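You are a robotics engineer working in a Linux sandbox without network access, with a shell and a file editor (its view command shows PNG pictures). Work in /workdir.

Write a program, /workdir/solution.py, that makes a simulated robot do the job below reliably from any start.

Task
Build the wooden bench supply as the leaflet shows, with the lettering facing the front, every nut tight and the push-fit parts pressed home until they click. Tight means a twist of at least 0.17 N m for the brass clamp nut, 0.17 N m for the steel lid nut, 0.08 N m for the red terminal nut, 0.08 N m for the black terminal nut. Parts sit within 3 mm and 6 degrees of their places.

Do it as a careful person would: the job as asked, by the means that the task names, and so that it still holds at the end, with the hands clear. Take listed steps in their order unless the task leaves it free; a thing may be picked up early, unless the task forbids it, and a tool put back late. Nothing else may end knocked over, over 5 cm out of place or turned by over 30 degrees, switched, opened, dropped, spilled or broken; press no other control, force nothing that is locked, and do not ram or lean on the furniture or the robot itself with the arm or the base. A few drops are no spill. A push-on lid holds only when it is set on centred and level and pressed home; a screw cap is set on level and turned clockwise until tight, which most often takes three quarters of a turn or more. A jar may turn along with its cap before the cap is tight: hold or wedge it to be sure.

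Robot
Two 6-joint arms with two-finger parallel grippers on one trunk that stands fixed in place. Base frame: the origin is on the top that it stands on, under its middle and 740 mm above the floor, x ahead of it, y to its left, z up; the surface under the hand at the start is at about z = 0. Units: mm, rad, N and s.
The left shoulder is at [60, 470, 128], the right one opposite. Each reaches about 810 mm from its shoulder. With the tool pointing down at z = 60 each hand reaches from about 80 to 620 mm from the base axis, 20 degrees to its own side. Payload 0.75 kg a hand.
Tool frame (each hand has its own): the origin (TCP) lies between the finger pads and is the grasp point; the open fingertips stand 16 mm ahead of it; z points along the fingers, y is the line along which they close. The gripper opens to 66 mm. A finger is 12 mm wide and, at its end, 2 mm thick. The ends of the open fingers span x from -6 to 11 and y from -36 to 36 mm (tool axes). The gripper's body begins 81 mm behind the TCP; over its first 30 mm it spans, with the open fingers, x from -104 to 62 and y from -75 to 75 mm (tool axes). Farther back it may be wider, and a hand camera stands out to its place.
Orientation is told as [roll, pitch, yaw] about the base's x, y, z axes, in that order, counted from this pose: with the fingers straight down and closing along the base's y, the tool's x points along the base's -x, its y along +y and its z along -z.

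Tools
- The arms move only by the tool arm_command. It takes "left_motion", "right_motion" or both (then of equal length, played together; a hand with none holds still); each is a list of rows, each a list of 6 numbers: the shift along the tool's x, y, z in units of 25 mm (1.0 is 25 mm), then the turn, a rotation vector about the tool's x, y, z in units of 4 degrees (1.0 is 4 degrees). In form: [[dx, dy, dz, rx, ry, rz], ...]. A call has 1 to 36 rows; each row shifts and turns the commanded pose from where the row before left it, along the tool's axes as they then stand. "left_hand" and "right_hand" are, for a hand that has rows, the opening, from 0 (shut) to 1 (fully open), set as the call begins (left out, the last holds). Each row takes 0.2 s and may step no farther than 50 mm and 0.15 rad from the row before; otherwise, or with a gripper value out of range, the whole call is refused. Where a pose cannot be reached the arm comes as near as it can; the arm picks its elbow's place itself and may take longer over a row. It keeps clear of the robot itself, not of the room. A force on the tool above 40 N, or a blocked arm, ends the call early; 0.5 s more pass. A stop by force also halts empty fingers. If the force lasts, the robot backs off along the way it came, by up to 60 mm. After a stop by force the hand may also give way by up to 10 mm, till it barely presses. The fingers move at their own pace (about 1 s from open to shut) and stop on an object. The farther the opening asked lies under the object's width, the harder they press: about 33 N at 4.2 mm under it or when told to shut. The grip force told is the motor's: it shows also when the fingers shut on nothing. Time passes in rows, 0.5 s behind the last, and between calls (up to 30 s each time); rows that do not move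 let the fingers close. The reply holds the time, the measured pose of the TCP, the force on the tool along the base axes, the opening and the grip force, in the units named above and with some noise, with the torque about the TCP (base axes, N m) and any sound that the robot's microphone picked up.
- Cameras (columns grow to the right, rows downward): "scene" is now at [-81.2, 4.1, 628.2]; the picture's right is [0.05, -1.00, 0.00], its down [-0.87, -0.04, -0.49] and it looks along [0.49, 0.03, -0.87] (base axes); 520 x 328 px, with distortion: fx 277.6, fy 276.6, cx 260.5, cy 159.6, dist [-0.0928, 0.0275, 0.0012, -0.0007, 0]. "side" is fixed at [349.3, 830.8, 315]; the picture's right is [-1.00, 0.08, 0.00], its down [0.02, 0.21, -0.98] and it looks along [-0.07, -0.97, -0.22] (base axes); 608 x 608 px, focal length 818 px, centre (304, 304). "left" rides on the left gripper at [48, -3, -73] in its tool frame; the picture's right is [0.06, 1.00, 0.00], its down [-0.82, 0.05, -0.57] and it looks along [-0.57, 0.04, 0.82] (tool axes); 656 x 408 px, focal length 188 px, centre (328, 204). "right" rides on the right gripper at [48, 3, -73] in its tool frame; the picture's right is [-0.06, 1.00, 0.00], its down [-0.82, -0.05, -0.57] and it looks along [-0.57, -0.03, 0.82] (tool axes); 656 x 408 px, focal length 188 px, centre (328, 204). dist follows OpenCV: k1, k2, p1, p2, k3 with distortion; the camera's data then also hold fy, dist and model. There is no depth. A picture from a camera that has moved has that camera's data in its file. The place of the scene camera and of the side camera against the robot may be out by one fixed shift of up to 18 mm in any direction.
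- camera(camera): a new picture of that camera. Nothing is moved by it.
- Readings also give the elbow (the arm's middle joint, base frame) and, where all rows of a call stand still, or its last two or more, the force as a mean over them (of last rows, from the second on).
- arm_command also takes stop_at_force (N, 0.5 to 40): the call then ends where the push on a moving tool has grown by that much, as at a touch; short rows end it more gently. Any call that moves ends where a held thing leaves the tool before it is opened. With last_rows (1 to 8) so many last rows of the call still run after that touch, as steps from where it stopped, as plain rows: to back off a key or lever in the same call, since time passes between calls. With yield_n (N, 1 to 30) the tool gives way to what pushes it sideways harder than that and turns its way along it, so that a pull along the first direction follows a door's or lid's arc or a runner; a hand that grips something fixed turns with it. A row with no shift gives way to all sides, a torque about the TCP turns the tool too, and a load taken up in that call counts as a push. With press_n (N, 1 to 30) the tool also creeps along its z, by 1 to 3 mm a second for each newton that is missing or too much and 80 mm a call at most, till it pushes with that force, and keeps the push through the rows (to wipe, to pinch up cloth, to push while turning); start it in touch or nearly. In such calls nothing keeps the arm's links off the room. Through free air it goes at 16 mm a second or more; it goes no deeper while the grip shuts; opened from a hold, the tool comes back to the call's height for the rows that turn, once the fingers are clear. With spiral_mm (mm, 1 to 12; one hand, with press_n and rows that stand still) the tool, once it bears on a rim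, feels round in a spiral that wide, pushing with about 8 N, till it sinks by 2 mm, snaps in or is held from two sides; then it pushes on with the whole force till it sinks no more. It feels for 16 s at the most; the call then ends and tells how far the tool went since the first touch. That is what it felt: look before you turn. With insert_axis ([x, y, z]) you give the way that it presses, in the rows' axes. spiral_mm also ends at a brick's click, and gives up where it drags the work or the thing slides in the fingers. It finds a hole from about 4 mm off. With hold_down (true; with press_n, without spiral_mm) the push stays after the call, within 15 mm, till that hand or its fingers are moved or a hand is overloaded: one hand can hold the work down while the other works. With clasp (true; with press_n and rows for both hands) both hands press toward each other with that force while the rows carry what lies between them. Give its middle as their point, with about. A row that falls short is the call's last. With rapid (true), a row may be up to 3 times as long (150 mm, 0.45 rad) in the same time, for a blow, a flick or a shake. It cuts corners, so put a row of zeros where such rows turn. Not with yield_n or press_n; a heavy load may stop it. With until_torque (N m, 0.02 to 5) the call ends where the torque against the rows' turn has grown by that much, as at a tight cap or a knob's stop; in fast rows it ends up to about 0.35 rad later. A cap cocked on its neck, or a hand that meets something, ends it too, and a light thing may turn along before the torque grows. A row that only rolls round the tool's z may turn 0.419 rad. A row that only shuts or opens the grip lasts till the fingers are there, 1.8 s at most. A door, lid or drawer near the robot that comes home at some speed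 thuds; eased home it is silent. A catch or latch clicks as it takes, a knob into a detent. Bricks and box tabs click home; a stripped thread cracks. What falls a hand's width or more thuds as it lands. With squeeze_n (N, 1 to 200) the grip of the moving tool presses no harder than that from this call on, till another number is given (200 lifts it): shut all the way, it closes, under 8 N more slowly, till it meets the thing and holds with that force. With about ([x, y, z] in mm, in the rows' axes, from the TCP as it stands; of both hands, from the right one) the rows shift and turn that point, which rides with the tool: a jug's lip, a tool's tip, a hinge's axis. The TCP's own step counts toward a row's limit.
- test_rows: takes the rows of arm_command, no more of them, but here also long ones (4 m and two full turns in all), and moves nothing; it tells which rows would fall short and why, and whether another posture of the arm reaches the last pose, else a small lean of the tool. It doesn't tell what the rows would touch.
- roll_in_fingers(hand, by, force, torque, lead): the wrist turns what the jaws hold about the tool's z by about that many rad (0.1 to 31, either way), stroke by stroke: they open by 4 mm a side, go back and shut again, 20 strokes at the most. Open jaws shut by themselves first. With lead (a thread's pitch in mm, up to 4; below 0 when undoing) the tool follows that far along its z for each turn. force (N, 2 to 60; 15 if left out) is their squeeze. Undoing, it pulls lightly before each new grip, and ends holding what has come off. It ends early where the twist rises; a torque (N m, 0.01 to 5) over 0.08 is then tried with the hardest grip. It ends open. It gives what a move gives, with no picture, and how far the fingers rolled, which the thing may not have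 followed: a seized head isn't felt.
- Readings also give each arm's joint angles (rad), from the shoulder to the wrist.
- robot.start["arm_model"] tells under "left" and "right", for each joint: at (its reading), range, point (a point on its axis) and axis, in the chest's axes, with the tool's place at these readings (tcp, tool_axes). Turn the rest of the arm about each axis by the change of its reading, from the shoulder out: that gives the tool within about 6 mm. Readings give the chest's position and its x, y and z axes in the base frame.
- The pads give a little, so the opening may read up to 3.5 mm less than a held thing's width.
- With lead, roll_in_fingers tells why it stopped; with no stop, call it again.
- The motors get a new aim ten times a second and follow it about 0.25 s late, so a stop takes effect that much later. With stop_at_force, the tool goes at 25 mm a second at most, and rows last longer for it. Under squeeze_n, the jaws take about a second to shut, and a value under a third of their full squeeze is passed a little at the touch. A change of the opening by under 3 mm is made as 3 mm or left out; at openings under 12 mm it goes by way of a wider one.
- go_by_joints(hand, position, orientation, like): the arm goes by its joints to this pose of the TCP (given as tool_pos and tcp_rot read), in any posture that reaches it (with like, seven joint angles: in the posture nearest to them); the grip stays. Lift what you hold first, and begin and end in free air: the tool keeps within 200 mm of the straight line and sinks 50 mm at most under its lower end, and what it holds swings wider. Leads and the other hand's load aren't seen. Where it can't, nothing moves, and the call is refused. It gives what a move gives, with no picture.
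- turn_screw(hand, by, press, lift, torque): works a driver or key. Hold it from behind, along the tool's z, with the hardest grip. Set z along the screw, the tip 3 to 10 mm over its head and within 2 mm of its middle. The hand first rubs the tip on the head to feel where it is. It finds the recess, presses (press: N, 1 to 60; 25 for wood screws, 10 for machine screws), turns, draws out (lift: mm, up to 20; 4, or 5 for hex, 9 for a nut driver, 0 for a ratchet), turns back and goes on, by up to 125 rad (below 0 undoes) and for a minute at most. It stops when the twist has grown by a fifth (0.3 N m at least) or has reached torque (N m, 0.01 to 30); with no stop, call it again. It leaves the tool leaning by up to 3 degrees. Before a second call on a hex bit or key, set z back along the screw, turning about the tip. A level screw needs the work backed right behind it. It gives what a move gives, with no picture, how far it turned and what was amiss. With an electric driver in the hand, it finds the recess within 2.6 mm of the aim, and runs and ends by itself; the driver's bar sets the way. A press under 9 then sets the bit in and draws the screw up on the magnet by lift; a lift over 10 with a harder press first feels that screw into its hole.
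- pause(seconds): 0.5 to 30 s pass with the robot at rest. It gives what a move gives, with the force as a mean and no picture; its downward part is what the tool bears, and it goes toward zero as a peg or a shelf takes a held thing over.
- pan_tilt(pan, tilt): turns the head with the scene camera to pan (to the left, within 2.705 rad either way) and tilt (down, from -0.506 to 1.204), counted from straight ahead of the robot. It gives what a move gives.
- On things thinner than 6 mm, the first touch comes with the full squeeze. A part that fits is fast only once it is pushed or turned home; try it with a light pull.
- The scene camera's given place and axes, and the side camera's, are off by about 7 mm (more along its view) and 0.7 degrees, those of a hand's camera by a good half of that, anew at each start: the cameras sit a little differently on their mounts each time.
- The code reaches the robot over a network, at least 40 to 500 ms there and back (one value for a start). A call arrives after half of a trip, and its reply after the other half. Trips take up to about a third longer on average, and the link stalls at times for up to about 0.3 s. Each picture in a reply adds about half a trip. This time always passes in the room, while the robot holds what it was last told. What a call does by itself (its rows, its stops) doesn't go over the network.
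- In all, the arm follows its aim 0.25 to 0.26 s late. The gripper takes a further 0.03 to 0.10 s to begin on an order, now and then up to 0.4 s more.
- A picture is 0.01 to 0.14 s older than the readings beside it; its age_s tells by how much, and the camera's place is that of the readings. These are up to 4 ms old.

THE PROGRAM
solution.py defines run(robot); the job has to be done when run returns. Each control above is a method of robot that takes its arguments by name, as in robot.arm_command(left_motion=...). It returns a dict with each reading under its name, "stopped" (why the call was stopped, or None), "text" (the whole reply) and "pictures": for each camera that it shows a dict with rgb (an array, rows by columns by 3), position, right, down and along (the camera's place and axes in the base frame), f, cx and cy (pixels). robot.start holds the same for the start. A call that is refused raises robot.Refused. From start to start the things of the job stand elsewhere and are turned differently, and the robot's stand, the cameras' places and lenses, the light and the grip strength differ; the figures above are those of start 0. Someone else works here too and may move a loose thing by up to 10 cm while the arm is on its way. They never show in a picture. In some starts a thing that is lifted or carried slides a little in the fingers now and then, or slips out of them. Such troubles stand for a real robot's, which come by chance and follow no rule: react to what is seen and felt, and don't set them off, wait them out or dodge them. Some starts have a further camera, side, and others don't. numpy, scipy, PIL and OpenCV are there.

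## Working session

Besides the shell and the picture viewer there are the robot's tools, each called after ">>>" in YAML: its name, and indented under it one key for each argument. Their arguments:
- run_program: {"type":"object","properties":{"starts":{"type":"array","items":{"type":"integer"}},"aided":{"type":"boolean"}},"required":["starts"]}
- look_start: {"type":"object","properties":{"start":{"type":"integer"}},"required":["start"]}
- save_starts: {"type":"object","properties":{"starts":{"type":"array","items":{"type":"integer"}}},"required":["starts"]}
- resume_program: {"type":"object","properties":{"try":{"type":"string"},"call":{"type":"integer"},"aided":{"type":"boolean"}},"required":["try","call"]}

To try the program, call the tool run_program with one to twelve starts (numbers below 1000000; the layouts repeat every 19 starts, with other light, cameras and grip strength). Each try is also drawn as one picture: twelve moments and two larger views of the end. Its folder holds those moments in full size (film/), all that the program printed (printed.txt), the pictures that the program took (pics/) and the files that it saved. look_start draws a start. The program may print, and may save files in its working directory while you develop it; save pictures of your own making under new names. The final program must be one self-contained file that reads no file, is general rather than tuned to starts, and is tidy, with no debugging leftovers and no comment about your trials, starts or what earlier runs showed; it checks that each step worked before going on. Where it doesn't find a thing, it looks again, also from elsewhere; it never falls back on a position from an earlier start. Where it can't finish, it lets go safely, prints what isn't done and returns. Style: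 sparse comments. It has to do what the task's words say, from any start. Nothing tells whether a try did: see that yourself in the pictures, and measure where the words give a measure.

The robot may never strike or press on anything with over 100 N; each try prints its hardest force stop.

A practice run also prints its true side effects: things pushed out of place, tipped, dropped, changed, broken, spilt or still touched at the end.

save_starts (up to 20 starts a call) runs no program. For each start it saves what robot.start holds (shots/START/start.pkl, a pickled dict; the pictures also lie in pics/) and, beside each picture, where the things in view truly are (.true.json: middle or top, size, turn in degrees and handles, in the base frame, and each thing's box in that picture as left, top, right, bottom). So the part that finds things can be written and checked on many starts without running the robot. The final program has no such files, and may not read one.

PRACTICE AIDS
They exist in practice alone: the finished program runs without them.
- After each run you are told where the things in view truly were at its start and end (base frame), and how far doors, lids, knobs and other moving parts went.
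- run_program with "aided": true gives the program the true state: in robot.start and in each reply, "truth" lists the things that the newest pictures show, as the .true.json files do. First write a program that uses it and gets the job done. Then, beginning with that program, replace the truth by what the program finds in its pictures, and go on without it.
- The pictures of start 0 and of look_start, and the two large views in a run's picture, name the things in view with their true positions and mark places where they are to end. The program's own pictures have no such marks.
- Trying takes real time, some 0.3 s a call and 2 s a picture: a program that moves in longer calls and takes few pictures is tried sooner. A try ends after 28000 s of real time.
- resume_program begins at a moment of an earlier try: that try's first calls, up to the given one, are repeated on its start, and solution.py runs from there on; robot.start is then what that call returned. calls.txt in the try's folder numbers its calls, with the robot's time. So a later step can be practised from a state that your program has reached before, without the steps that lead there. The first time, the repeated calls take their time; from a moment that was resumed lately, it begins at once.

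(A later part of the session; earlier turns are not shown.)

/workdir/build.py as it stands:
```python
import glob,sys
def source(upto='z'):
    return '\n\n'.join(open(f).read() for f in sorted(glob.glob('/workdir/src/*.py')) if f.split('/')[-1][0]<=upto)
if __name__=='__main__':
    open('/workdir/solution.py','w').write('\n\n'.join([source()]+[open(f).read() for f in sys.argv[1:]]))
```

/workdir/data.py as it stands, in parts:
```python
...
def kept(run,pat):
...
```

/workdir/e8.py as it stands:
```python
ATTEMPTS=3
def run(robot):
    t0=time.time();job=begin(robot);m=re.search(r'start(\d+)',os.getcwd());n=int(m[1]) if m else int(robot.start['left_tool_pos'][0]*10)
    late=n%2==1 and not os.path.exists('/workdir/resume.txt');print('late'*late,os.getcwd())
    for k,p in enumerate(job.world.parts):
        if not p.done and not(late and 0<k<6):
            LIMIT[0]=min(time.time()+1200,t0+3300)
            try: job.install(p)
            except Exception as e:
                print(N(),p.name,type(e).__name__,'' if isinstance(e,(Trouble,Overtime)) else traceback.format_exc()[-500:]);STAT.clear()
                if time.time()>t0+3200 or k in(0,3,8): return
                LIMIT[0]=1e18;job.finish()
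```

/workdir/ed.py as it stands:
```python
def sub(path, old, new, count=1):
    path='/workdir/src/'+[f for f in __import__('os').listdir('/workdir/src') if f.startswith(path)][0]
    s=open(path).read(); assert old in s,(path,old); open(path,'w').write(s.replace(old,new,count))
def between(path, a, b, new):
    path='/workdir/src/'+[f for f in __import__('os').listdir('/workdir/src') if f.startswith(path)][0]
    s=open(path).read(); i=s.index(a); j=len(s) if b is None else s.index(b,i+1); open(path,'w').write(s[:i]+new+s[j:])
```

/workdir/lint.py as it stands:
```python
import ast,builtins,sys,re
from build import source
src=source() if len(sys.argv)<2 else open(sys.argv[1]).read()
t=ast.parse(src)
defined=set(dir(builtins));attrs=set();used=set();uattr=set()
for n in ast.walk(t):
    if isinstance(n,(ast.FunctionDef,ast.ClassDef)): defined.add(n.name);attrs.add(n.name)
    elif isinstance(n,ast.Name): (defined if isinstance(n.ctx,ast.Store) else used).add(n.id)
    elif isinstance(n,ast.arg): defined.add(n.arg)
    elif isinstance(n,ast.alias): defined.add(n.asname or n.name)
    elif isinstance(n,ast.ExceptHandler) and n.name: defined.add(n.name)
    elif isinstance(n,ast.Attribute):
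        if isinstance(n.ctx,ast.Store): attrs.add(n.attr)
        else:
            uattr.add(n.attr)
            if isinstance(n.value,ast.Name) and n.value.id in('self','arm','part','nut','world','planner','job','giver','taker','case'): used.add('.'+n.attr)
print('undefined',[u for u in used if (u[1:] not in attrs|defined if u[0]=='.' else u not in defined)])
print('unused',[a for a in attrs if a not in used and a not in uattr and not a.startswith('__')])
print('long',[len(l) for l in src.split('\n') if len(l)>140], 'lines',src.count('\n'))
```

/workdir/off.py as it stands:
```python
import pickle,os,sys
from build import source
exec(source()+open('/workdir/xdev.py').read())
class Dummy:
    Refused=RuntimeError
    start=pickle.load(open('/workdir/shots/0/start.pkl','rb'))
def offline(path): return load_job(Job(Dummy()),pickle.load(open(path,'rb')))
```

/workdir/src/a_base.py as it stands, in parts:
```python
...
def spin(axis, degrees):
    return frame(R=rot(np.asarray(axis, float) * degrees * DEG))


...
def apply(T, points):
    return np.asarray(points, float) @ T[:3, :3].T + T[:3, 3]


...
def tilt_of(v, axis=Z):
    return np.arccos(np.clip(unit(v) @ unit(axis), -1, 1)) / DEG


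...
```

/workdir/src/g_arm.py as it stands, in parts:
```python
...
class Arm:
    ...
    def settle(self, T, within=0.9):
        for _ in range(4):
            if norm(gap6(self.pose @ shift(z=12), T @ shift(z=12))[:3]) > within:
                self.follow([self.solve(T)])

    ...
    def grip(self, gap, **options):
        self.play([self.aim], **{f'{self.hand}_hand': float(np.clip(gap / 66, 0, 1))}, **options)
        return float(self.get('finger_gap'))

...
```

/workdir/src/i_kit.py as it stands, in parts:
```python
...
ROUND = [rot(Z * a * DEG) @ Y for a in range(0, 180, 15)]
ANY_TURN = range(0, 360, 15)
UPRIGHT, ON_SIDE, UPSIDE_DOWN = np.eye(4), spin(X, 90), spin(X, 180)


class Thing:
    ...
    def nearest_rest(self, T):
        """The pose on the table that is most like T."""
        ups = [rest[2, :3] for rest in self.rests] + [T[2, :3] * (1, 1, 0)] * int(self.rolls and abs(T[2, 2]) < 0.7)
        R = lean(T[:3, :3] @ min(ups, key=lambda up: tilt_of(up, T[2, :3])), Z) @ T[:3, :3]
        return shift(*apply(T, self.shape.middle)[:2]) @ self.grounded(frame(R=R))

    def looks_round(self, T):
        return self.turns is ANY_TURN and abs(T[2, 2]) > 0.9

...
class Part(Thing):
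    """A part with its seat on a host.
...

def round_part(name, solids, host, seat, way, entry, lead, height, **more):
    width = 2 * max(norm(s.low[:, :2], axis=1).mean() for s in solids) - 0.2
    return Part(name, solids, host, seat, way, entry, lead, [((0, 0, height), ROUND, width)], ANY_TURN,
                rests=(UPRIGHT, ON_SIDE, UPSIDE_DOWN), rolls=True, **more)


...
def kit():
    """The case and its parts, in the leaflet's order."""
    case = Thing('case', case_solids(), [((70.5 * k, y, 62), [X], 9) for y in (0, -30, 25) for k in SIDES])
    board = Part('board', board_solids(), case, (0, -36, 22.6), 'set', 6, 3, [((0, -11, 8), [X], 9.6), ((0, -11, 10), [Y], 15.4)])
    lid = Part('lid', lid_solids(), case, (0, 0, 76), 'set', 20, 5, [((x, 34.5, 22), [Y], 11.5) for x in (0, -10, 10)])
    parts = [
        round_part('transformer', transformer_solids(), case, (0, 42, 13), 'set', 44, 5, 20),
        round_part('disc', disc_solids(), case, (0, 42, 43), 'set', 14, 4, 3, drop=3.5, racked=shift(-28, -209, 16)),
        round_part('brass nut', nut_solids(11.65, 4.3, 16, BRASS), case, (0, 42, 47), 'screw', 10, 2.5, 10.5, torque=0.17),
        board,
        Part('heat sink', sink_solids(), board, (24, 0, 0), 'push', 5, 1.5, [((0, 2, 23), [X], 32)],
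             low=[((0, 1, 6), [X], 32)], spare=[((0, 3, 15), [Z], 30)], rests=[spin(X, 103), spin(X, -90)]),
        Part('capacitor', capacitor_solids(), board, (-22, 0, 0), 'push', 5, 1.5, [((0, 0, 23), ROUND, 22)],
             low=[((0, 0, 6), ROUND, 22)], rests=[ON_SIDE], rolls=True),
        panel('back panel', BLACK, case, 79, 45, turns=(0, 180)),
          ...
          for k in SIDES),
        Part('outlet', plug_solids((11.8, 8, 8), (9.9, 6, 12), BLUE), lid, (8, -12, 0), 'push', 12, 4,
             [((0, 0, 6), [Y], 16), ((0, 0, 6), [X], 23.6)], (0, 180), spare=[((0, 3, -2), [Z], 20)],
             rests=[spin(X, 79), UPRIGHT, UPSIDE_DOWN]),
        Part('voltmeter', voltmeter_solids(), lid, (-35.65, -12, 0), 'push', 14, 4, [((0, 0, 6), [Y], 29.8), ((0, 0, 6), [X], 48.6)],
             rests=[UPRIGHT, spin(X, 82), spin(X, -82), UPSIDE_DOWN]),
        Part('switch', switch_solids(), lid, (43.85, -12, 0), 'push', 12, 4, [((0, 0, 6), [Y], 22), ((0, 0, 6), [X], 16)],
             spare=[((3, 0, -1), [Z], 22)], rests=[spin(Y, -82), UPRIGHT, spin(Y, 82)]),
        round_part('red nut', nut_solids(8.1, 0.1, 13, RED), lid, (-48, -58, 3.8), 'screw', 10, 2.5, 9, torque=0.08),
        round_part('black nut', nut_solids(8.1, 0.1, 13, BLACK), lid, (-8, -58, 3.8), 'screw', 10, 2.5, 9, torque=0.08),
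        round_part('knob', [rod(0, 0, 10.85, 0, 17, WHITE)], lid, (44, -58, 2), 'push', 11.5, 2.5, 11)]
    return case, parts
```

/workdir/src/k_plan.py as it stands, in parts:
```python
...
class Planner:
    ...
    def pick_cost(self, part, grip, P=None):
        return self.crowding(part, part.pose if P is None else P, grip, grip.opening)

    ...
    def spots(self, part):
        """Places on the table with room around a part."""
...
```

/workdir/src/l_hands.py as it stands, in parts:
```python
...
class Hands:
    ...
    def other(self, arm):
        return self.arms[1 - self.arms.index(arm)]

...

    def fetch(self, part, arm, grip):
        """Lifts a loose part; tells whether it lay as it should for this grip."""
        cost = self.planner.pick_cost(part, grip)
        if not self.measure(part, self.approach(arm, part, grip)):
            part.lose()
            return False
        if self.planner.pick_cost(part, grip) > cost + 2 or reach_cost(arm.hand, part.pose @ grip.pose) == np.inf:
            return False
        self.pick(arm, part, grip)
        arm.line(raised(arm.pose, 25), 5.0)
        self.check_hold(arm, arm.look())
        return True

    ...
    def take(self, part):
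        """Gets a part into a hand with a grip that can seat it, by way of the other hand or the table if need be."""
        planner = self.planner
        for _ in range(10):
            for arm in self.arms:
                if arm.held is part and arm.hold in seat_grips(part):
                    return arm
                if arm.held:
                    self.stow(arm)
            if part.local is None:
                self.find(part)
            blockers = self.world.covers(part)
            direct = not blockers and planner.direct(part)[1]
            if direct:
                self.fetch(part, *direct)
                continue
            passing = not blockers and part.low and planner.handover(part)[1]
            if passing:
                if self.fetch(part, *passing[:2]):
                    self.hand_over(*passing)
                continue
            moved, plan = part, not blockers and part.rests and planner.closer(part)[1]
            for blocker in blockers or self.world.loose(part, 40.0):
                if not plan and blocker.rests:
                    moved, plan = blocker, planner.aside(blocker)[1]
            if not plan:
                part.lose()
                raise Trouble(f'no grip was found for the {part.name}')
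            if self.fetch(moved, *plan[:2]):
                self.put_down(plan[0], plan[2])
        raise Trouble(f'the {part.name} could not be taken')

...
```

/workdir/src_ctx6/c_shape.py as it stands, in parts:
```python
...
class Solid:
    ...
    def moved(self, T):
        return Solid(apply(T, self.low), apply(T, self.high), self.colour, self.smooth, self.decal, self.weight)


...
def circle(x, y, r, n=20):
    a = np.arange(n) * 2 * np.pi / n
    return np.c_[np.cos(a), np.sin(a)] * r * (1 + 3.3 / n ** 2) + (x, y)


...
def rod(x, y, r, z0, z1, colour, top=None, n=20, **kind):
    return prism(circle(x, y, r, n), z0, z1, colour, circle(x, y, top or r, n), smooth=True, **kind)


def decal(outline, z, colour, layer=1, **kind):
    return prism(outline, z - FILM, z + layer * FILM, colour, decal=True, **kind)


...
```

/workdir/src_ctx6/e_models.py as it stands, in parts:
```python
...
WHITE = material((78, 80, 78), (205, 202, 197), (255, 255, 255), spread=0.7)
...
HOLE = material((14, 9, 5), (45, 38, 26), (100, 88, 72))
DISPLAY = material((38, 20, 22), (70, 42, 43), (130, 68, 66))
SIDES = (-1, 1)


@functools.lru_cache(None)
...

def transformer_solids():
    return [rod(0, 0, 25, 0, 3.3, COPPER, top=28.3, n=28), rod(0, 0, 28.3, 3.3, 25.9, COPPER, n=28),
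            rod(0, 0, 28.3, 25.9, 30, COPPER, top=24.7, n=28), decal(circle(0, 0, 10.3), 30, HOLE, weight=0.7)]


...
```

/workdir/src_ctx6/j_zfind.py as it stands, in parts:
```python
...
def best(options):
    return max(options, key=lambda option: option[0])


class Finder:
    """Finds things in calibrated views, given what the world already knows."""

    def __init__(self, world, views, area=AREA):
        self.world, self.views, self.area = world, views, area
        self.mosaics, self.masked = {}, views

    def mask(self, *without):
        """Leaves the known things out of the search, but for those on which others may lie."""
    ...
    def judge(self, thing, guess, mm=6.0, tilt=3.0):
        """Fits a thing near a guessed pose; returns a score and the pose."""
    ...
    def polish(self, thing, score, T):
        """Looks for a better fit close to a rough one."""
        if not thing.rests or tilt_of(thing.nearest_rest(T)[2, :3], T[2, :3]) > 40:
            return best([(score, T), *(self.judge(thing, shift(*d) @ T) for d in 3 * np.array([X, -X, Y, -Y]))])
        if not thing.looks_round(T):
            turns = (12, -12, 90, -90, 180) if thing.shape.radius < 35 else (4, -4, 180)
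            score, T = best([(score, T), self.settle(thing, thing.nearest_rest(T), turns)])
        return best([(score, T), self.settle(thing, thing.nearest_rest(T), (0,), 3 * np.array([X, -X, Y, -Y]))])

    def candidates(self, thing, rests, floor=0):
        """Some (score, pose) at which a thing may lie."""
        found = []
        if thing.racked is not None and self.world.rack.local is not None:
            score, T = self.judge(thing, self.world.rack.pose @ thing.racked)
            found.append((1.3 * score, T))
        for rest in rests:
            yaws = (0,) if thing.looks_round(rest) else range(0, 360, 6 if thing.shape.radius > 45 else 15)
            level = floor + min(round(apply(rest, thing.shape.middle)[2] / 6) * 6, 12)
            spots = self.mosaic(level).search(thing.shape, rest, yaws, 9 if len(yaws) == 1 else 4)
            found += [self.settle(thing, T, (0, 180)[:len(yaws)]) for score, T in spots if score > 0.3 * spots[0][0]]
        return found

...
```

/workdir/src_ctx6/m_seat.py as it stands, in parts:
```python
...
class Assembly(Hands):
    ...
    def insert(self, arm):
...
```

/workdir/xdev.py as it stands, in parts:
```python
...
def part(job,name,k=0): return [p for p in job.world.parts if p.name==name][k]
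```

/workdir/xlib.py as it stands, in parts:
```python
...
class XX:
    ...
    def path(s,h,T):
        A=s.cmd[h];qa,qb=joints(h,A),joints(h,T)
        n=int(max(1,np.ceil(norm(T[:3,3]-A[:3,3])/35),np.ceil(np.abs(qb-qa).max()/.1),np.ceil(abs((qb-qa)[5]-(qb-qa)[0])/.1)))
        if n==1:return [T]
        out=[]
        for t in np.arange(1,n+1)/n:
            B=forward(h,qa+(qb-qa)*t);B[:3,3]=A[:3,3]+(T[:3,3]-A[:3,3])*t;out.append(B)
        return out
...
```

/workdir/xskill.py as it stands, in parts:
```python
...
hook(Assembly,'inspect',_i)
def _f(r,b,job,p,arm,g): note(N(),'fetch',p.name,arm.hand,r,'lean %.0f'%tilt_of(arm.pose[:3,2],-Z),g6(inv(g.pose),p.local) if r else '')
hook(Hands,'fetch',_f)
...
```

```bash
cd /workdir && cat > /tmp/p4.py <<'EOF'
import sys; sys.path.insert(0,'/workdir')
from ed import *
sub('i_',"""def round_part(name, solids, host, seat, way, entry, lead, height, **more):""","""def round_part(name, solids, host, seat, way, entry, lead, height, rests=(UPRIGHT, ON_SIDE, UPSIDE_DOWN), **more):""")
sub('i_',"""    return Part(name, solids, host, seat, way, entry, lead, [((0, 0, height), ROUND, width)], ANY_TURN,
                rests=(UPRIGHT, ON_SIDE, UPSIDE_DOWN), rolls=True, **more)""","""    return Part(name, solids, host, seat, way, entry, lead, [((0, 0, height), ROUND, width)], ANY_TURN, rests=rests, rolls=True, **more)""")
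sub('i_',"44, 5, 20),","44, 5, 20, EITHER_WAY),")
sub('i_',"10, 2.5, 9, torque=0.08),\n        round_part('black","10, 2.5, 9, EITHER_WAY, torque=0.08),\n        round_part('black")
sub('i_',"10, 2.5, 9, torque=0.08),\n        round_part('knob","10, 2.5, 9, EITHER_WAY, torque=0.08),\n        round_part('knob")
sub('i_',"[rod(0, 0, 10.85, 0, 17, WHITE)]","knob_solids()")
sub('i_',"np.eye(4), spin(X, 90), spin(X, 180)\n","np.eye(4), spin(X, 90), spin(X, 180)\nEITHER_WAY = UPRIGHT, ON_SIDE\n")
sub('e_',"def transformer_solids","""def knob_solids():
    return [rod(0, 0, 10.85, 0, 17, WHITE), decal(circle(0, 0, 3, 12), 0, HOLE).moved(UPSIDE_DOWN)]


def transformer_solids""")
sub('i_',"UPRIGHT, ON_SIDE, UPSIDE_DOWN = np.eye(4), spin(X, 90), spin(X, 180)\n","")
sub('e_',"SIDES = (-1, 1)\n","SIDES = (-1, 1)\nUPRIGHT, ON_SIDE, UPSIDE_DOWN = np.eye(4), spin(X, 90), spin(X, 180)\n")
between('j_zf','''        if not thing.looks_round(T):
            turns''','''    def candidates''','''        if not thing.looks_round(T):
            turns = (12, -12, 90, -90) if thing.shape.radius < 35 else (4, -4)
            score, T = best([(score, T), self.settle(thing, thing.nearest_rest(T), turns)])
            score, T = prefer((score, T), self.settle(thing, thing.nearest_rest(T), (180,)), 0.95)
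        score, T = best([(score, T), self.settle(thing, thing.nearest_rest(T), (0,), 3 * np.array([X, -X, Y, -Y]))])
        return prefer(self.judge(thing, thing.nearest_rest(T), 3.0, 0.2), (score, T), 0.9)

''')
sub('j_zf','class Finder','''def prefer(likely, other, share):
    """The likelier of two (score, pose), unless it scores less than a share of the other."""
    return likely if likely[0] > share * other[0] else other


class Finder''')
sub('j_zf',"""            found += [self.settle(thing, T, (0, 180)[:len(yaws)]) for score, T in spots if score > 0.3 * spots[0][0]]
""","""            fits = [self.settle(thing, T, (0, 180)[:len(yaws)]) for score, T in spots if score > 0.3 * spots[0][0]]
            found += [(score * (1 if rest is rests[0] else 0.85), T) for score, T in fits]
""")
sub('l_','''    def fetch(self, part, arm, grip):
        """Lifts a loose part; tells whether it lay as it should for this grip."""
        cost = self.planner.pick_cost(part, grip)
''','''    def fetch(self, part, arm, grip, leeway):
        """Lifts a loose part; tells whether it lay as it should for this grip, within some leeway in the grip's cost."""
        cost = self.planner.pick_cost(part, grip)
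''')
sub('l_',"> cost + 2 or","> cost + leeway or")
sub('l_',"        for _ in range(10):\n            for arm","        for leeway in range(2, 32, 3):\n            for arm")
sub('l_',"self.fetch(part, *direct)","self.fetch(part, *direct, leeway)")
sub('l_',"self.fetch(part, *passing[:2])","self.fetch(part, *passing[:2], leeway)")
sub('l_',"self.fetch(moved, *plan[:2])","self.fetch(moved, *plan[:2], leeway)")
s=open('/workdir/xskill.py').read()
s=s.replace("def _f(r,b,job,p,arm,g):","def _f(r,b,job,p,arm,g,*a):")
open('/workdir/xskill.py','w').write(s)
EOF
python3 /tmp/p4.py; python3 lint.py; cat > /tmp/t.py <<'EOF'
import sys;sys.path.insert(0,'/workdir')
from off import *
import glob,data
print([l for l in open('/workdir/data.py') if l.startswith('def')])
EOF
python3 /tmp/t.py; sed -n '/^def kept/,/^def /p' data.py
```

```text
undefined []
unused ['run']
long [141] lines 2254
["def rpose(r,h): return frame(r[h+'_tool_pos'],Rotation.from_euler('xyz',r[h+'_tcp_rot']).as_matrix()@DOWN)\n", 'def load(path):\n', "def tpose(t): return shift(*t['centre'][:2])@spin(Z,t['yaw'])\n", 'def mask(v,T,gap):\n', 'def balance(views):\n', 'def views12(st):\n', 'def crop(v,c,half,size=300):\n', 'def nearest(V,c,n,r=20):\n', "def named(tr,n): return [t for t in tr if n in t['name']][0]\n", 'def rectify(v,T,x0,x1,y0,y1,z,s=8,grid=10):\n', 'def unpack(d):\n', "def views(path,tag=None): return [unpack(d) for d in pickle.load(open(path+'/views.pkl','rb')) if tag is None or d['tag']==tag]\n", 'def truth_of(st,name):\n', 'def seeing(V,c,r,n):\n', "def sheet(ims,n,size=240,name='a'):\n", 'def survey_data(st):\n', 'def kept(run,pat):\n', 'def zoom(v,c,mm,items,size=380):\n', 'def explain(F):\n']
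def kept(run,pat):
    run=sorted(glob.glob('/workdir/runs/*'+run))[-1];out=[]
    for f in sorted(glob.glob(f'{run}/k/*{pat}*')):
        d=pickle.load(open(f,'rb'));d['views']=[unpack(v) for v in d['views']];W=World();d['file']=f.split('/')[-1][:-4]
        for t,T,h in zip(W.things,d['poses'],d['held']):
            t.local=None if h else T
            if h: d['part'],d['pose']=t,T
        d['W']=W;out.append(d)
    return out
def zoom(v,c,mm,items,size=380):
```

```bash
cd /workdir && cat > /tmp/t.py <<'EOF'
import sys;sys.path.insert(0,'/workdir')
from data import *
for run in ('030_start8','031_start42','031_start38','031_start47'):
  for d in kept(run,'measure')[:5]:
    W=d['W'];name=d['file'].split('measure_')[1].replace('_',' ');p=W.part(name);old=p.pose;p.pose=d['before'];F=Finder(W,d['views'])
    s,T=F.polish(p,*F.judge(p,p.pose));t=[t for t in d['truth'] if name.split()[-1] in t['name']]
    print(run[4:],name,'%.2f'%s,'tilt %.1f old %.1f'%(tilt_of(T[:3,2]),tilt_of(old[:3,2])),apply(T,p.shape.middle).round(1),[(x['centre'],x['tilt']) for x in t][:1])
EOF
python3 /tmp/t.py; sed -i 's/late=n%2==1 and/late=n in LATE and/; 1a LATE={39,41,47,49}' e8.py; python3 build.py xdev.py xskill.py e8.py
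```

```text
start8 board 0.60 tilt 0.1 old 0.1 [326.9 118.2  24.7] [([325.0, 120.0, 24.0], 0)]
start8 heat sink 0.70 tilt 103.1 old 104.7 [218.3 262.2   8.2] [([218.0, 265.0, 9.0], 103)]
start8 capacitor 0.65 tilt 90.0 old 90.8 [552.8 115.4   8.1] [([551.0, 118.0, 11.0], 90)]
start8 back panel 0.64 tilt 1.0 old 1.0 [460.2 140.1  36.3] [([413.0, 141.0, 36.0], 0)]
start8 front panel 0.77 tilt 0.1 old 0.1 [411.2 140.   34.4] [([410.0, 141.0, 36.0], 0)]
start42 transformer -0.23 tilt 2.1 old 0.5 [145.8 -20.2  14.5] [([153.0, 78.0, 15.0], 0)]
start42 transformer 0.60 tilt 173.1 old 173.4 [155.4  76.9  13.5] [([153.0, 78.0, 15.0], 0)]
start42 transformer 0.60 tilt 177.9 old 178.2 [154.4  75.5  11.1] [([153.0, 78.0, 15.0], 0)]
start42 transformer 0.55 tilt 177.3 old 176.9 [154.8  75.   12. ] [([153.0, 78.0, 15.0], 0)]
start42 transformer 0.62 tilt 178.7 old 178.8 [108.4 282.8  15.4] [([105.0, 285.0, 15.0], 0)]
start38 transformer 0.50 tilt 0.1 old 3.3 [138.7 319.6  14. ] [([138.0, 317.0, 15.0], 0)]
start47 transformer 0.56 tilt 3.8 old 3.8 [109.1  78.9  15.6] [([103.0, 79.0, 15.0], 0)]
```

>>> run_program:
  starts: [38,39,41,42,47]
  aided: true

```text
start 38: the program ran to its end; ended at 889 s after 417 calls; force stops 7, the hardest at 63 N; side effects: ws board is still touched; picture: runs/032_start38/film.png
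truly, at the start (base frame, mm): plywood supply case middle [278.0, -5.0, 46.0], turned -94.0 degrees; ring transformer middle [138.0, 317.0, 15.0], turned -79.0 degrees; steel clamp disc middle [223.0, 221.0, 18.0], turned -90.0 degrees; green regulator board middle [450.0, 2.0, 17.0], turned 12.0 degrees; cream front panel middle [433.0, 193.0, 36.0], turned -90.0 degrees; black back panel middle [478.0, 193.0, 36.0], turned -90.0 degrees; plywood supply lid middle [360.0, -185.0, 17.0], turned -91.0 degrees; brass clamp nut middle [314.0, 103.0, 8.0], turned -92.0 degrees; blue smoothing capacitor middle [403.0, 278.0, 11.0], turned 75.0 degrees; finned heat sink middle [303.0, 274.0, 9.0], turned -49.0 degrees; steel lid nut middle [459.0, 71.0, 8.0], turned -81.0 degrees; steel lid nut middle [416.0, -30.0, 8.0], turned -125.0 degrees; black panel voltmeter middle [363.0, -355.0, 12.0], turned -114.0 degrees; red rocker switch middle [273.0, -322.0, 8.0], turned 151.0 degrees; blue charging outlet middle [154.0, -74.0, 8.0], turned -159.0 degrees; white voltage knob middle [150.0, -363.0, 9.0], turned 122.0 degrees
truly, at the end (base frame, mm): plywood supply case middle [411.0, 376.0, 57.0], turned 34.0 degrees; ring transformer middle [390.0, 408.0, 33.0], turned 38.0 degrees; steel clamp disc middle [387.0, 410.0, 49.0], turned 27.0 degrees; green regulator board middle [332.0, 414.0, 181.0], turned -110.0 degrees; cream front panel middle [434.0, 205.0, 36.0], turned -90.0 degrees; black back panel middle [479.0, 195.0, 36.0], turned -90.0 degrees; plywood supply lid middle [360.0, -185.0, 17.0], turned -91.0 degrees; brass clamp nut middle [387.0, 411.0, 59.0], turned -146.0 degrees; blue smoothing capacitor middle [411.0, 272.0, 11.0], turned 75.0 degrees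; finned heat sink middle [303.0, 274.0, 9.0], turned -49.0 degrees; steel lid nut middle [459.0, 71.0, 8.0], turned -81.0 degrees; steel lid nut middle [417.0, -30.0, 8.0], turned -125.0 degrees; black panel voltmeter middle [363.0, -355.0, 12.0], turned -114.0 degrees; red rocker switch middle [273.0, -322.0, 8.0], turned 151.0 degrees; blue charging outlet middle [154.0, -74.0, 8.0], turned -159.0 degrees; white voltage knob middle [150.0, -363.0, 9.0], turned 122.0 degrees
missing [] {'left': 150.0, 'right': np.float64(80.0)}
 /workdir/runs/032_start38
#316 brass nut TypeError     b=before(*a,**k);r=f(*a,**k);after(r,b,*a,**k);return r
                       ~^^^^^^^^
  File "solution.py", line 2145, in stroke
    if (not free or arm.twist > drag + 0.07) and self.tighten(arm, nut, drag):
                                                 ~~~~~~~~~~~~^^^^^^^^^^^^^^^^
  File "solution.py", line 2341, in g
    b=before(*a,**k);r=f(*a,**k);after(r,b,*a,**k);return r
                       ~^^^^^^^^
TypeError: Assembly.tighten() takes 3 positional arguments but 4 were given

   ! case moved [128. 376. 126.] by call 319
Not done: brass nut, board, heat sink, capacitor, back panel, front panel, lid, lid nut, lid nut, outlet, voltmeter, switch, red nut, black nut, knob.
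While fitting the board: the case was not seen where it had been.
While fitting the board: the case was not seen where it had been.
While fitting the board: the case was not seen where it had been.
#417 board Trouble

start 39: the program ran to its end; ended at 1540 s after 782 calls; force stops 29, the hardest at 66 N; side effects: ws lid is still touched; ws nut1 is still touched; picture: runs/032_start39/film.png
truly, at the start (base frame, mm): plywood supply case middle [221.0, 48.0, 46.0], turned -84.0 degrees; ring transformer middle [334.0, 398.0, 15.0], turned -108.0 degrees; steel clamp disc middle [189.0, 278.0, 18.0], turned -88.0 degrees; green regulator board middle [173.0, 269.0, 26.0], turned 94.0 degrees; cream front panel middle [399.0, 258.0, 36.0], turned -88.0 degrees; black back panel middle [444.0, 259.0, 36.0], turned -88.0 degrees; plywood supply lid middle [325.0, -145.0, 17.0], turned -100.0 degrees; brass clamp nut middle [248.0, 161.0, 8.0], turned -90.0 degrees; blue smoothing capacitor middle [388.0, 64.0, 11.0], turned -18.0 degrees; finned heat sink middle [507.0, 304.0, 9.0], turned 140.0 degrees; steel lid nut middle [381.0, 157.0, 8.0], turned 78.0 degrees; steel lid nut middle [355.0, -11.0, 8.0], turned -7.0 degrees; black panel voltmeter middle [140.0, -73.0, 12.0], turned -20.0 degrees; red rocker switch middle [342.0, 91.0, 8.0], turned -105.0 degrees; blue charging outlet middle [232.0, -329.0, 8.0], turned -15.0 degrees; white voltage knob middle [73.0, -171.0, 9.0], turned -177.0 degrees
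truly, at the end (base frame, mm): plywood supply case middle [115.0, 233.0, 48.0], turned 118.0 degrees; ring transformer middle [79.0, 215.0, 29.0], turned 33.0 degrees; steel clamp disc middle [244.0, 266.0, 12.0], turned -131.0 degrees; green regulator board middle [224.0, 269.0, 17.0], turned 51.0 degrees; cream front panel middle [185.0, 270.0, 45.0], turned 118.0 degrees; black back panel middle [393.0, 119.0, 20.0], turned -120.0 degrees; plywood supply lid middle [114.0, 234.0, 91.0], turned 118.0 degrees; brass clamp nut middle [244.0, 176.0, 8.0], turned -92.0 degrees; blue smoothing capacitor middle [393.0, 63.0, 11.0], turned -18.0 degrees; finned heat sink middle [507.0, 304.0, 9.0], turned 140.0 degrees; steel lid nut middle [381.0, 158.0, 8.0], turned 78.0 degrees; steel lid nut middle [85.0, 156.0, 86.0], turned -127.0 degrees; black panel voltmeter middle [140.0, -73.0, 12.0], turned -20.0 degrees; red rocker switch middle [342.0, 90.0, 8.0], turned -102.0 degrees; blue charging outlet middle [232.0, -329.0, 8.0], turned -15.0 degrees; white voltage knob middle [73.0, -171.0, 9.0], turned -177.0 degrees
ing the outlet: the left arm was stopped on its way.
#719 outlet Trouble 
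   ! case moved [ -1. -12.   3.] by call 721
   ! case moved [ 4. 16. -7.] by call 722
Not done: disc, brass nut, board, heat sink, capacitor, back panel, lid nut, lid nut, outlet, voltmeter, switch, red nut, black nut, knob.
While fitting the voltmeter: the left arm was stopped on its way.
While fitting the voltmeter: the left arm was stopped on its way.
While fitting the voltmeter: the left arm was stopped on its way.
#731 voltmeter Trouble 
   ! case moved [ -1. -13.   3.] by call 733
   ! case moved [ 7. 17. -7.] by call 734
Not done: disc, brass nut, board, heat sink, capacitor, back panel, lid nut, lid nut, outlet, voltmeter, switch, red nut, black nut, knob.
While fitting the switch: the left arm was stopped on its way.
While fitting the switch: the left arm was stopped on its way.
While fitting the switch: the left arm was stopped on its way.
#743 switch Trouble 
   ! case moved [ -2. -14.   3.] by call 745
   ! case moved [ 8. 15. -7.] by call 746
Not done: disc, brass nut, board, heat sink, capacitor, back panel, lid nut, lid nut, outlet, voltmeter, switch, red nut, black nut, knob.
While fitting the red nut: the left arm was stopped on its way.
While fitting the red nut: the left arm was stopped on its way.
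While fitting the red nut: the left arm was stopped on its way.
#755 red nut Trouble 
   ! case moved [ -1. -14.   3.] by call 757
   ! case moved [ 5. 14. -7.] by call 758
Not done: disc, brass nut, board, heat sink, capacitor, back panel, lid nut, lid nut, outlet, voltmeter, switch, red nut, black nut, knob.
While fitting the black nut: the left arm was stopped on its way.
While fitting the black nut: the left arm was stopped on its way.
While fitting the black nut: the left arm was stopped on its way.
#767 black nut Trouble 
   ! case moved [ -2. -13.   4.] by call 769
   ! case moved [ 7. 15. -7.] by call 770
Not done: disc, brass nut, board, heat sink, capacitor, back panel, lid nut, lid nut, outlet, voltmeter, switch, red nut, black nut, knob.
While fitting the knob: the left arm was stopped on its way.
While fitting the knob: the left arm was stopped on its way.
While fitting the knob: the left arm was stopped on its way.
#779 knob Trouble 
   ! case moved [ -2. -12.   3.] by call 781
   ! case moved [ 5. 15. -7.] by call 782
Not done: disc, brass nut, board, heat sink, capacitor, back panel, lid nut, lid nut, outlet, voltmeter, switch, red nut, black nut, knob.

start 41: the program ran to its end; ended at 2149 s after 1263 calls; force stops 28, the hardest at 60 N; side effects: none; picture: runs/032_start41/film.png
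truly, at the start (base frame, mm): plywood supply case middle [335.0, 50.0, 46.0], turned -85.0 degrees; ring transformer middle [188.0, 86.0, 15.0], turned -100.0 degrees; steel clamp disc middle [277.0, 308.0, 18.0], turned -92.0 degrees; green regulator board middle [177.0, 235.0, 8.0], turned -12.0 degrees; cream front panel middle [486.0, 273.0, 36.0], turned -92.0 degrees; black back panel middle [531.0, 272.0, 36.0], turned -92.0 degrees; plywood supply lid middle [399.0, -144.0, 17.0], turned -91.0 degrees; brass clamp nut middle [297.0, 169.0, 8.0], turned -73.0 degrees; blue smoothing capacitor middle [443.0, 207.0, 15.0], turned -26.0 degrees; finned heat sink middle [208.0, 170.0, 9.0], turned -89.0 degrees; steel lid nut middle [463.0, 124.0, 8.0], turned -54.0 degrees; steel lid nut middle [485.0, 0.0, 8.0], turned -89.0 degrees; black panel voltmeter middle [268.0, -382.0, 12.0], turned 164.0 degrees; red rocker switch middle [246.0, -128.0, 8.0], turned -122.0 degrees; blue charging outlet middle [264.0, -264.0, 8.0], turned -74.0 degrees; white voltage knob middle [362.0, -305.0, 9.0], turned 52.0 degrees
truly, at the end (base frame, mm): plywood supply case middle [506.0, -363.0, 46.0], turned 41.0 degrees; ring transformer middle [478.0, -331.0, 28.0], turned 2.0 degrees; steel clamp disc middle [269.0, 310.0, 18.0], turned -92.0 degrees; green regulator board middle [177.0, 235.0, 8.0], turned -12.0 degrees; cream front panel middle [248.0, 75.0, 2.0], turned -92.0 degrees; black back panel middle [454.0, -303.0, 42.0], turned -139.0 degrees; plywood supply lid middle [507.0, -363.0, 89.0], turned 42.0 degrees; brass clamp nut middle [297.0, 169.0, 8.0], turned -73.0 degrees; blue smoothing capacitor middle [438.0, 207.0, 14.0], turned -16.0 degrees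; finned heat sink middle [208.0, 170.0, 9.0], turned -89.0 degrees; steel lid nut middle [186.0, 323.0, 8.0], turned -8.0 degrees; steel lid nut middle [424.0, -352.0, 88.0], turned -90.0 degrees; black panel voltmeter middle [268.0, -382.0, 12.0], turned 164.0 degrees; red rocker switch middle [205.0, -138.0, 8.0], turned -94.0 degrees; blue charging outlet middle [264.0, -264.0, 8.0], turned -74.0 degrees; white voltage knob middle [132.0, -220.0, 9.0], turned 97.0 degrees
e: disc, brass nut, board, heat sink, capacitor, front panel, lid nut, lid nut, outlet, voltmeter, switch, red nut, black nut, knob.
While fitting the voltmeter: the right arm was stopped on its way.
While fitting the voltmeter: the right arm was stopped on its way.
   ! case moved [ 9.  0. -1.] by call 1139
While fitting the voltmeter: the right arm was stopped on its way.
#1141 voltmeter Trouble 
   ! case moved [-14.  -2.   0.] by call 1143
   ! case moved [22.  0. -6.] by call 1144
Not done: disc, brass nut, board, heat sink, capacitor, front panel, lid nut, lid nut, outlet, voltmeter, switch, red nut, black nut, knob.
While fitting the switch: the right arm was stopped on its way.
   ! case moved [-9.  0.  2.] by call 1147
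   ! case moved [ 9. -1. -1.] by call 1148
While fitting the switch: the right arm was stopped on its way.
   ! case moved [ 9.  0. -1.] by call 1151
While fitting the switch: the right arm was stopped on its way.
   ! case moved [-9.  0.  2.] by call 1153
#1153 switch Trouble 
   ! case moved [-14.  -1.   1.] by call 1155
   ! case moved [22. -2. -7.] by call 1156
Not done: disc, brass nut, board, heat sink, capacitor, front panel, lid nut, lid nut, outlet, voltmeter, switch, red nut, black nut, knob.
While fitting the red nut: the right arm was stopped on its way.
While fitting the red nut: the right arm was stopped on its way.
While fitting the red nut: the right arm was stopped on its way.
#1165 red nut Trouble 
   ! case moved [-14.   1.   2.] by call 1167
   ! case moved [24. -3. -6.] by call 1168
Not done: disc, brass nut, board, heat sink, capacitor, front panel, lid nut, lid nut, outlet, voltmeter, switch, red nut, black nut, knob.
While fitting the black nut: the right arm was stopped on its way.
While fitting the black nut: the right arm was stopped on its way.
While fitting the black nut: the right arm was stopped on its way.
#1177 black nut Trouble 
   ! case moved [-13.   0.  -2.] by call 1179
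   ! case moved [23. -5. -3.] by call 1180
Not done: disc, brass nut, board, heat sink, capacitor, front panel, lid nut, lid nut, outlet, voltmeter, switch, red nut, black nut, knob.
While fitting the knob: the right arm was stopped on its way.
While fitting the knob: the case was not seen where it had been.
While fitting the knob: the case was not seen where it had been.
#1252 knob Trouble 
Not done: disc, brass nut, board, heat sink, capacitor, front panel, lid nut, lid nut, outlet, voltmeter, switch, red nut, black nut, knob.

start 42: the program ran to its end; ended at 899 s after 443 calls; force stops 2, the hardest at 50 N; side effects: ws board is still touched; picture: runs/032_start42/film.png
truly, at the start (base frame, mm): plywood supply case middle [331.0, -64.0, 46.0], turned -92.0 degrees; ring transformer middle [151.0, -17.0, 15.0], turned -96.0 degrees; steel clamp disc middle [273.0, 171.0, 18.0], turned -90.0 degrees; green regulator board middle [486.0, -106.0, 18.0], turned 67.0 degrees; cream front panel middle [483.0, 143.0, 36.0], turned -90.0 degrees; black back panel middle [528.0, 143.0, 36.0], turned -90.0 degrees; plywood supply lid middle [440.0, -276.0, 17.0], turned -179.0 degrees; brass clamp nut middle [385.0, 55.0, 8.0], turned -99.0 degrees; blue smoothing capacitor middle [180.0, 191.0, 11.0], turned 143.0 degrees; finned heat sink middle [266.0, 250.0, 9.0], turned 165.0 degrees; steel lid nut middle [480.0, 5.0, 8.0], turned -13.0 degrees; steel lid nut middle [462.0, -134.0, 8.0], turned -162.0 degrees; black panel voltmeter middle [93.0, -309.0, 12.0], turned 26.0 degrees; red rocker switch middle [227.0, -468.0, 8.0], turned -69.0 degrees; blue charging outlet middle [197.0, -162.0, 8.0], turned -141.0 degrees; white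 voltage knob middle [186.0, -228.0, 9.0], turned 73.0 degrees
truly, at the end (base frame, mm): plywood supply case middle [241.0, 27.0, 46.0], turned 18.0 degrees; ring transformer middle [228.0, 67.0, 28.0], turned -3.0 degrees; steel clamp disc middle [227.0, 66.0, 45.0], turned 165.0 degrees; green regulator board middle [334.0, -413.0, 189.0], turned -70.0 degrees; cream front panel middle [483.0, 144.0, 36.0], turned -90.0 degrees; black back panel middle [528.0, 144.0, 36.0], turned -90.0 degrees; plywood supply lid middle [440.0, -276.0, 17.0], turned -179.0 degrees; brass clamp nut middle [227.0, 66.0, 55.0], turned -172.0 degrees; blue smoothing capacitor middle [180.0, 191.0, 11.0], turned 143.0 degrees; finned heat sink middle [266.0, 250.0, 9.0], turned 165.0 degrees; steel lid nut middle [480.0, 5.0, 8.0], turned -13.0 degrees; steel lid nut middle [462.0, -134.0, 8.0], turned -162.0 degrees; black panel voltmeter middle [93.0, -309.0, 12.0], turned 26.0 degrees; red rocker switch middle [227.0, -468.0, 8.0], turned -69.0 degrees; blue charging outlet middle [197.0, -162.0, 8.0], turned -141.0 degrees; white voltage knob middle [186.0, -228.0, 9.0], turned 73.0 degrees
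missing ['lid nut'] {'left': 150.0, 'right': np.float64(136.0)}
 /workdir/runs/032_start42
   ! case moved [-9. -8.  2.] by call 118
#342 brass nut TypeError     b=before(*a,**k);r=f(*a,**k);after(r,b,*a,**k);return r
                       ~^^^^^^^^
  File "solution.py", line 2145, in stroke
    if (not free or arm.twist > drag + 0.07) and self.tighten(arm, nut, drag):
                                                 ~~~~~~~~~~~~^^^^^^^^^^^^^^^^
  File "solution.py", line 2341, in g
    b=before(*a,**k);r=f(*a,**k);after(r,b,*a,**k);return r
                       ~^^^^^^^^
TypeError: Assembly.tighten() takes 3 positional arguments but 4 were given

   ! case moved [-77. 104. 109.] by call 345
Not done: brass nut, board, heat sink, capacitor, back panel, front panel, lid, lid nut, lid nut, outlet, voltmeter, switch, red nut, black nut, knob.
While fitting the board: the case was not seen where it had been.
While fitting the board: the case was not seen where it had been.
While fitting the board: the case was not seen where it had been.
#443 board Trouble

start 47: the program ran to its end; ended at 1687 s after 986 calls; force stops 16, the hardest at 58 N; side effects: none; picture: runs/032_start47/film.png
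truly, at the start (base frame, mm): plywood supply case middle [207.0, -68.0, 46.0], turned -84.0 degrees; ring transformer middle [103.0, 79.0, 15.0], turned -63.0 degrees; steel clamp disc middle [179.0, 214.0, 18.0], turned -89.0 degrees; green regulator board middle [123.0, 252.0, 8.0], turned -113.0 degrees; cream front panel middle [390.0, 192.0, 36.0], turned -89.0 degrees; black back panel middle [435.0, 193.0, 36.0], turned -89.0 degrees; plywood supply lid middle [372.0, -276.0, 17.0], turned -177.0 degrees; brass clamp nut middle [205.0, 73.0, 8.0], turned -174.0 degrees; blue smoothing capacitor middle [448.0, 38.0, 11.0], turned 92.0 degrees; finned heat sink middle [349.0, 39.0, 9.0], turned -113.0 degrees; steel lid nut middle [420.0, -47.0, 8.0], turned -125.0 degrees; steel lid nut middle [407.0, -108.0, 8.0], turned -73.0 degrees; black panel voltmeter middle [195.0, -245.0, 12.0], turned -142.0 degrees; red rocker switch middle [331.0, -127.0, 8.0], turned 117.0 degrees; blue charging outlet middle [258.0, -336.0, 8.0], turned -112.0 degrees; white voltage knob middle [56.0, -216.0, 9.0], turned -131.0 degrees
truly, at the end (base frame, mm): plywood supply case middle [378.0, -113.0, 57.0], turned -122.0 degrees; ring transformer middle [415.0, -133.0, 39.0], turned -124.0 degrees; steel clamp disc middle [170.0, 214.0, 18.0], turned -88.0 degrees; green regulator board middle [121.0, 253.0, 8.0], turned -114.0 degrees; cream front panel middle [311.0, -70.0, 55.0], turned -123.0 degrees; black back panel middle [445.0, -155.0, 52.0], turned -122.0 degrees; plywood supply lid middle [375.0, -120.0, 100.0], turned -122.0 degrees; brass clamp nut middle [205.0, 73.0, 8.0], turned -174.0 degrees; blue smoothing capacitor middle [448.0, 38.0, 11.0],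 turned 92.0 degrees; finned heat sink middle [349.0, 39.0, 9.0], turned -113.0 degrees; steel lid nut middle [456.0, -107.0, 104.0], turned 12.0 degrees; steel lid nut middle [83.0, 100.0, 8.0], turned -26.0 degrees; black panel voltmeter middle [385.0, -82.0, 94.0], turned -122.0 degrees; red rocker switch middle [359.0, -83.0, 9.0], turned -119.0 degrees; blue charging outlet middle [467.0, -228.0, 11.0], turned 161.0 degrees; white voltage knob middle [303.0, -126.0, 94.0], turned 177.0 degrees
ut, lid nut, outlet, voltmeter, switch, red nut, black nut, knob.
While fitting the lid nut: the case was not seen where it had been.
While fitting the lid nut: the case was not seen where it had been.
While fitting the lid nut: the case was not seen where it had been.
#508 lid nut Trouble 
Not done: disc, brass nut, board, heat sink, capacitor, lid nut, lid nut, outlet, voltmeter, switch, red nut, black nut, knob.
   ! case moved [54. 29. 12.] by call 536
While fitting the outlet: the right arm was stopped on its way.
   ! case moved [-9. -2. -1.] by call 540
   ! case moved [-14.  -2.   0.] by call 554
   ! case moved [9. 2. 0.] by call 556
While fitting the outlet: the right arm was stopped on its way.
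While fitting the outlet: the right arm was stopped on its way.
#564 outlet Trouble 
Not done: disc, brass nut, board, heat sink, capacitor, lid nut, lid nut, outlet, voltmeter, switch, red nut, black nut, knob.
While fitting the voltmeter: the case was not seen where it had been.
While fitting the voltmeter: the case was not seen where it had been.
   ! case moved [-9. 18.  4.] by call 662
While fitting the voltmeter: the case was not seen where it had been.
#676 voltmeter Trouble 
Not done: disc, brass nut, board, heat sink, capacitor, lid nut, lid nut, outlet, voltmeter, switch, red nut, black nut, knob.
While fitting the switch: no grip was found for the switch.
While fitting the switch: no grip was found for the switch.
While fitting the switch: no grip was found for the switch.
#699 switch Trouble 
Not done: disc, brass nut, board, heat sink, capacitor, lid nut, lid nut, outlet, voltmeter, switch, red nut, black nut, knob.
While fitting the red nut: the red nut slipped out of the fingers.
   ! case moved [-7.  9.  3.] by call 742
   ! case moved [-9.  5.  1.] by call 743
While fitting the red nut: the red nut was not found.
While fitting the red nut: no grip was found for the red nut.
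#808 red nut Trouble 
Not done: disc, brass nut, board, heat sink, capacitor, lid nut, lid nut, outlet, voltmeter, switch, red nut, black nut, knob.
While fitting the black nut: the case was not seen where it had been.
While fitting the black nut: the case was not seen where it had been.
While fitting the black nut: the case was not seen where it had been.
#888 black nut Trouble 
Not done: disc, brass nut, board, heat sink, capacitor, lid nut, lid nut, outlet, voltmeter, switch, red nut, black nut, knob.
While fitting the knob: the case was not seen where it had been.
```

```bash
cd /workdir; ls runs | tail -6; for s in 38 42 39 41 47; do echo "--- $s"; cut -c1-130 runs/032_start$s/sum.txt | grep -v 'stopped on its\|not seen where' | head -14; done
```

```text
031_start49
032_start38
032_start39
032_start41
032_start42
032_start47
--- 38
#165 transformer  true 0 0 -0 yaw - tilt 0 91s probe2 press1
#213 disc  true 1 1 -0 yaw - tilt 0 92s probe2
--- 42
#164 transformer  true 0 0 -0 yaw - tilt 0 79s
#218 disc  true -1 -1 -0 yaw - tilt 0 73s
--- 39
#145 transformer  true -1 0 -0 yaw - tilt 0 63s
#208 back panel TROUBLE the back panel is not on its seat
#312 back panel TROUBLE the back panel did not go home
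#327 back panel TROUBLE the back panel did not come between the fingers
#392 front panel  true 0 -1 0 yaw 1 tilt 0 121s press1
#524 lid  true 1 -1 3 yaw 1 tilt 0 281s press3 find_case2
#620 lid nut TROUBLE the lid nut slipped out of the fingers
--- 41
#167 transformer  true -1 -1 -0 yaw - tilt 0 78s
#240 back panel  true 1 0 1 yaw -180 tilt 1 129s
#319 front panel TROUBLE the front panel is not on its seat
#467 front panel TROUBLE the front panel was not found
#562 lid TROUBLE the lid did not go home
#591 lid  true 0 0 3 yaw 0 tilt 0 217s press2
#668 lid nut TROUBLE the lid nut slipped out of the fingers
#875 lid nut TROUBLE the lid nut would not go in
--- 47
#137 transformer  true -0 0 -0 yaw - tilt 0 58s
#178 back panel  true -0 0 2 yaw 0 tilt 1 88s
#239 front panel  true -1 -0 0 yaw 0 tilt 0 106s press1
#296 lid  true -0 -0 3 yaw 0 tilt 0 93s press1
#677 switch TROUBLE no grip was found for the switch
#688 switch TROUBLE no grip was found for the switch
#699 switch TROUBLE no grip was found for the switch
#740 red nut TROUBLE the red nut slipped out of the fingers
#797 red nut TROUBLE the red nut was not found
#808 red nut TROUBLE no grip was found for the red nut
#986 knob snap true 7 1 8 yaw - tilt 9 199s put_down1 find_case1 press2
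```

```bash
cd /workdir && cat > nt.sh <<'EOF'
#!/bin/bash
# nt.sh run from to [filter-out]
awk -v a=$2 -v b=$3 '{if (match($0,/^#[0-9]+/)) n=substr($0,2,RLENGTH-1)+0; if(n>=a&&n<=b) print}' /workdir/runs/*$1/notes.txt | grep -v "${4:-^ck}" | sed 's/  */ /g; s/\[ /[/g; s/-0\. /0 /g; s/\. / /g; s/\.\]/]/g' | cut -c1-120
EOF
chmod +x nt.sh; ./nt.sh 032_start39 146 215; echo; ./nt.sh 032_start41 270 320
```

```text
#150 measure back panel True 0.66 [-0.9 -0.9 -0.9 -0.1 0.9 0 ]
#164 hold 0.82 [0 -0.1 0.6 -0.4 0 -0.2] 1.8
#164 fetch back panel left True lean 1 [0.6 -0.1 1.2 -0.4 0.5 -0.2]
#166 hold 0.69 [-0.4 0 0.2 0 0.3 0 ] 1.8
#166 track case 0.55 n583 [-0.1 -1.2 0 0 -0.1 0 ]
#168 hold 0.70 [-0.4 0 0.1 0 0.5 0 ] 1.8
#168 track case 0.54 n1133 [0.4 0.5 1 -0.1 -0.1 -0.1]
#168 present done
#175 close_in(6) [0 1.2 62.1 0.3 -0.2 -0.1]
#176 dip 7.1 2 [-2.2 0.7 56 ] [-3 5 3] 
#177 dip 0.5 2.5 2.5 [-2.5 -1.4 53.7] [-1 2 0] 
#178 hold 0.71 [0 0 0.1 0 2 0 ] 1.8
#178 track case 0.57 n582 [-0.1 0.6 -0.5 0.2 0 0 ]
 seen [-2.1 -1.4 54.1 -0.2 2.8 -0.1]
 ! case moved [-1 2 0] by call 180
#180 dip 6.0 5 1.2 [-4 -2.2 40.1] [-1 0 5] 
#184 dip 6.0 5 1.2 [5 0.8 23.9] [-2 0 11] 
#185 dip 6.0 8 2 [5.9 1 23.7] [1 -2 16] 
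#186 dip 6.0 11 2 [6.7 1 23.5] [-3 5 16] 
#186 lower done
#191 track case 0.54 n640 [0.1 -0.1 -0.1 0 0 0.2]
#191 inspect 0.39 [0.1 0 6.6 0.1 -0.3 0.4]
#197 track case 0.42 n1078 [-0.8 0 -0.9 0.3 0.3 -0.1]
#204 dip 8.0 5 0 [309.9 13.2 96.3] [-4 -7 12] 
#206 press done
#208 track case 0.49 n522 [0.2 -0.4 0.6 -0.3 0.2 0.2]
#208 inspect 0.17 [-1 4.5 8.8 5.1 -1.2 -0.6]
#208 TROUBLE the back panel is not on its seat

#275 hold 0.56 [-1.3 0 -1.3 -0.1 3.3 -0.2] 2.0
#275 fetch front panel left True lean 2 [-1.9 0 -1 -0.1 3.3 -0.2]
#277 hold 0.57 [-0.4 0 -0.5 0 -0.1 0.1] 2.0
#277 track case 0.49 n565 [0.7 0.6 0.9 0.3 -0.3 0.2]
#279 hold 0.65 [-0.4 0 -0.1 0 0.5 0 ] 2.0
#279 track case 0.47 n1198 [0.1 -0.1 0.1 0.3 0.1 -0.1]
#279 present done
#284 close_in(4) [-1.1 0.2 63.7 0.2 -0.2 -0.2]
#285 dip 8.7 2 [1.8 -0.3 57 ] [0 1 5] 
#286 dip 0.5 2.5 2.5 [2.1 -2.1 52.1] [-2 3 1] 
#287 hold 0.52 [1 0 -1.5 -0.1 1 0.5] 2.0
#287 track case 0.43 n751 [-0.1 -0.6 0.4 -0.2 -0.2 -0.1]
 seen [0.9 -1.8 53.3 -0.2 1.7 -0.6]
#292 dip 6.0 5 1.2 [5.1 -0.6 34 ] [-3 1 14] 
#293 dip 6.0 8 2 [5.8 1.2 28.5] [1 -3 16] 
#295 dip 6.0 5 1.2 [6.4 1 28.3] [-2 2 16] 
#296 dip 6.0 8 2 [6.8 0.9 27.8] [1 -1 24] 
#297 dip 6.0 11 2 [7 0.8 27.4] [-1 2 25] 
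#297 lower done
#302 track case 0.47 n827 [0 -0.3 0 -0.3 0.1 0.1]
#302 inspect 0.33 [-1.2 -1.2 31.5 -1.1 2.2 -1.3]
#307 track case 0.41 n898 [-0.4 -0.2 -1.6 -0.2 0.2 0 ]
 ! case moved [0 -4 3] by call 308
#311 ! stopped in row 2 (left hand): the force on the tool passed its limit at 40 N (the readings are from after the sto
#314 ! stopped in row 2 (left hand): the force on the tool passed its limit at 40 N (the readings are from after the sto
#315 dip 8.0 5 0 [261.8 71.2 141.1] [-4 8 14] 
#317 press done
#319 track case 0.45 n490 [0.1 -4 -0.1 0.2 0 2.7]
#319 inspect 0.29 [-2.6 3.2 -0.4 1.5 0 -1.1]
#319 TROUBLE the front panel is not on its seat
```

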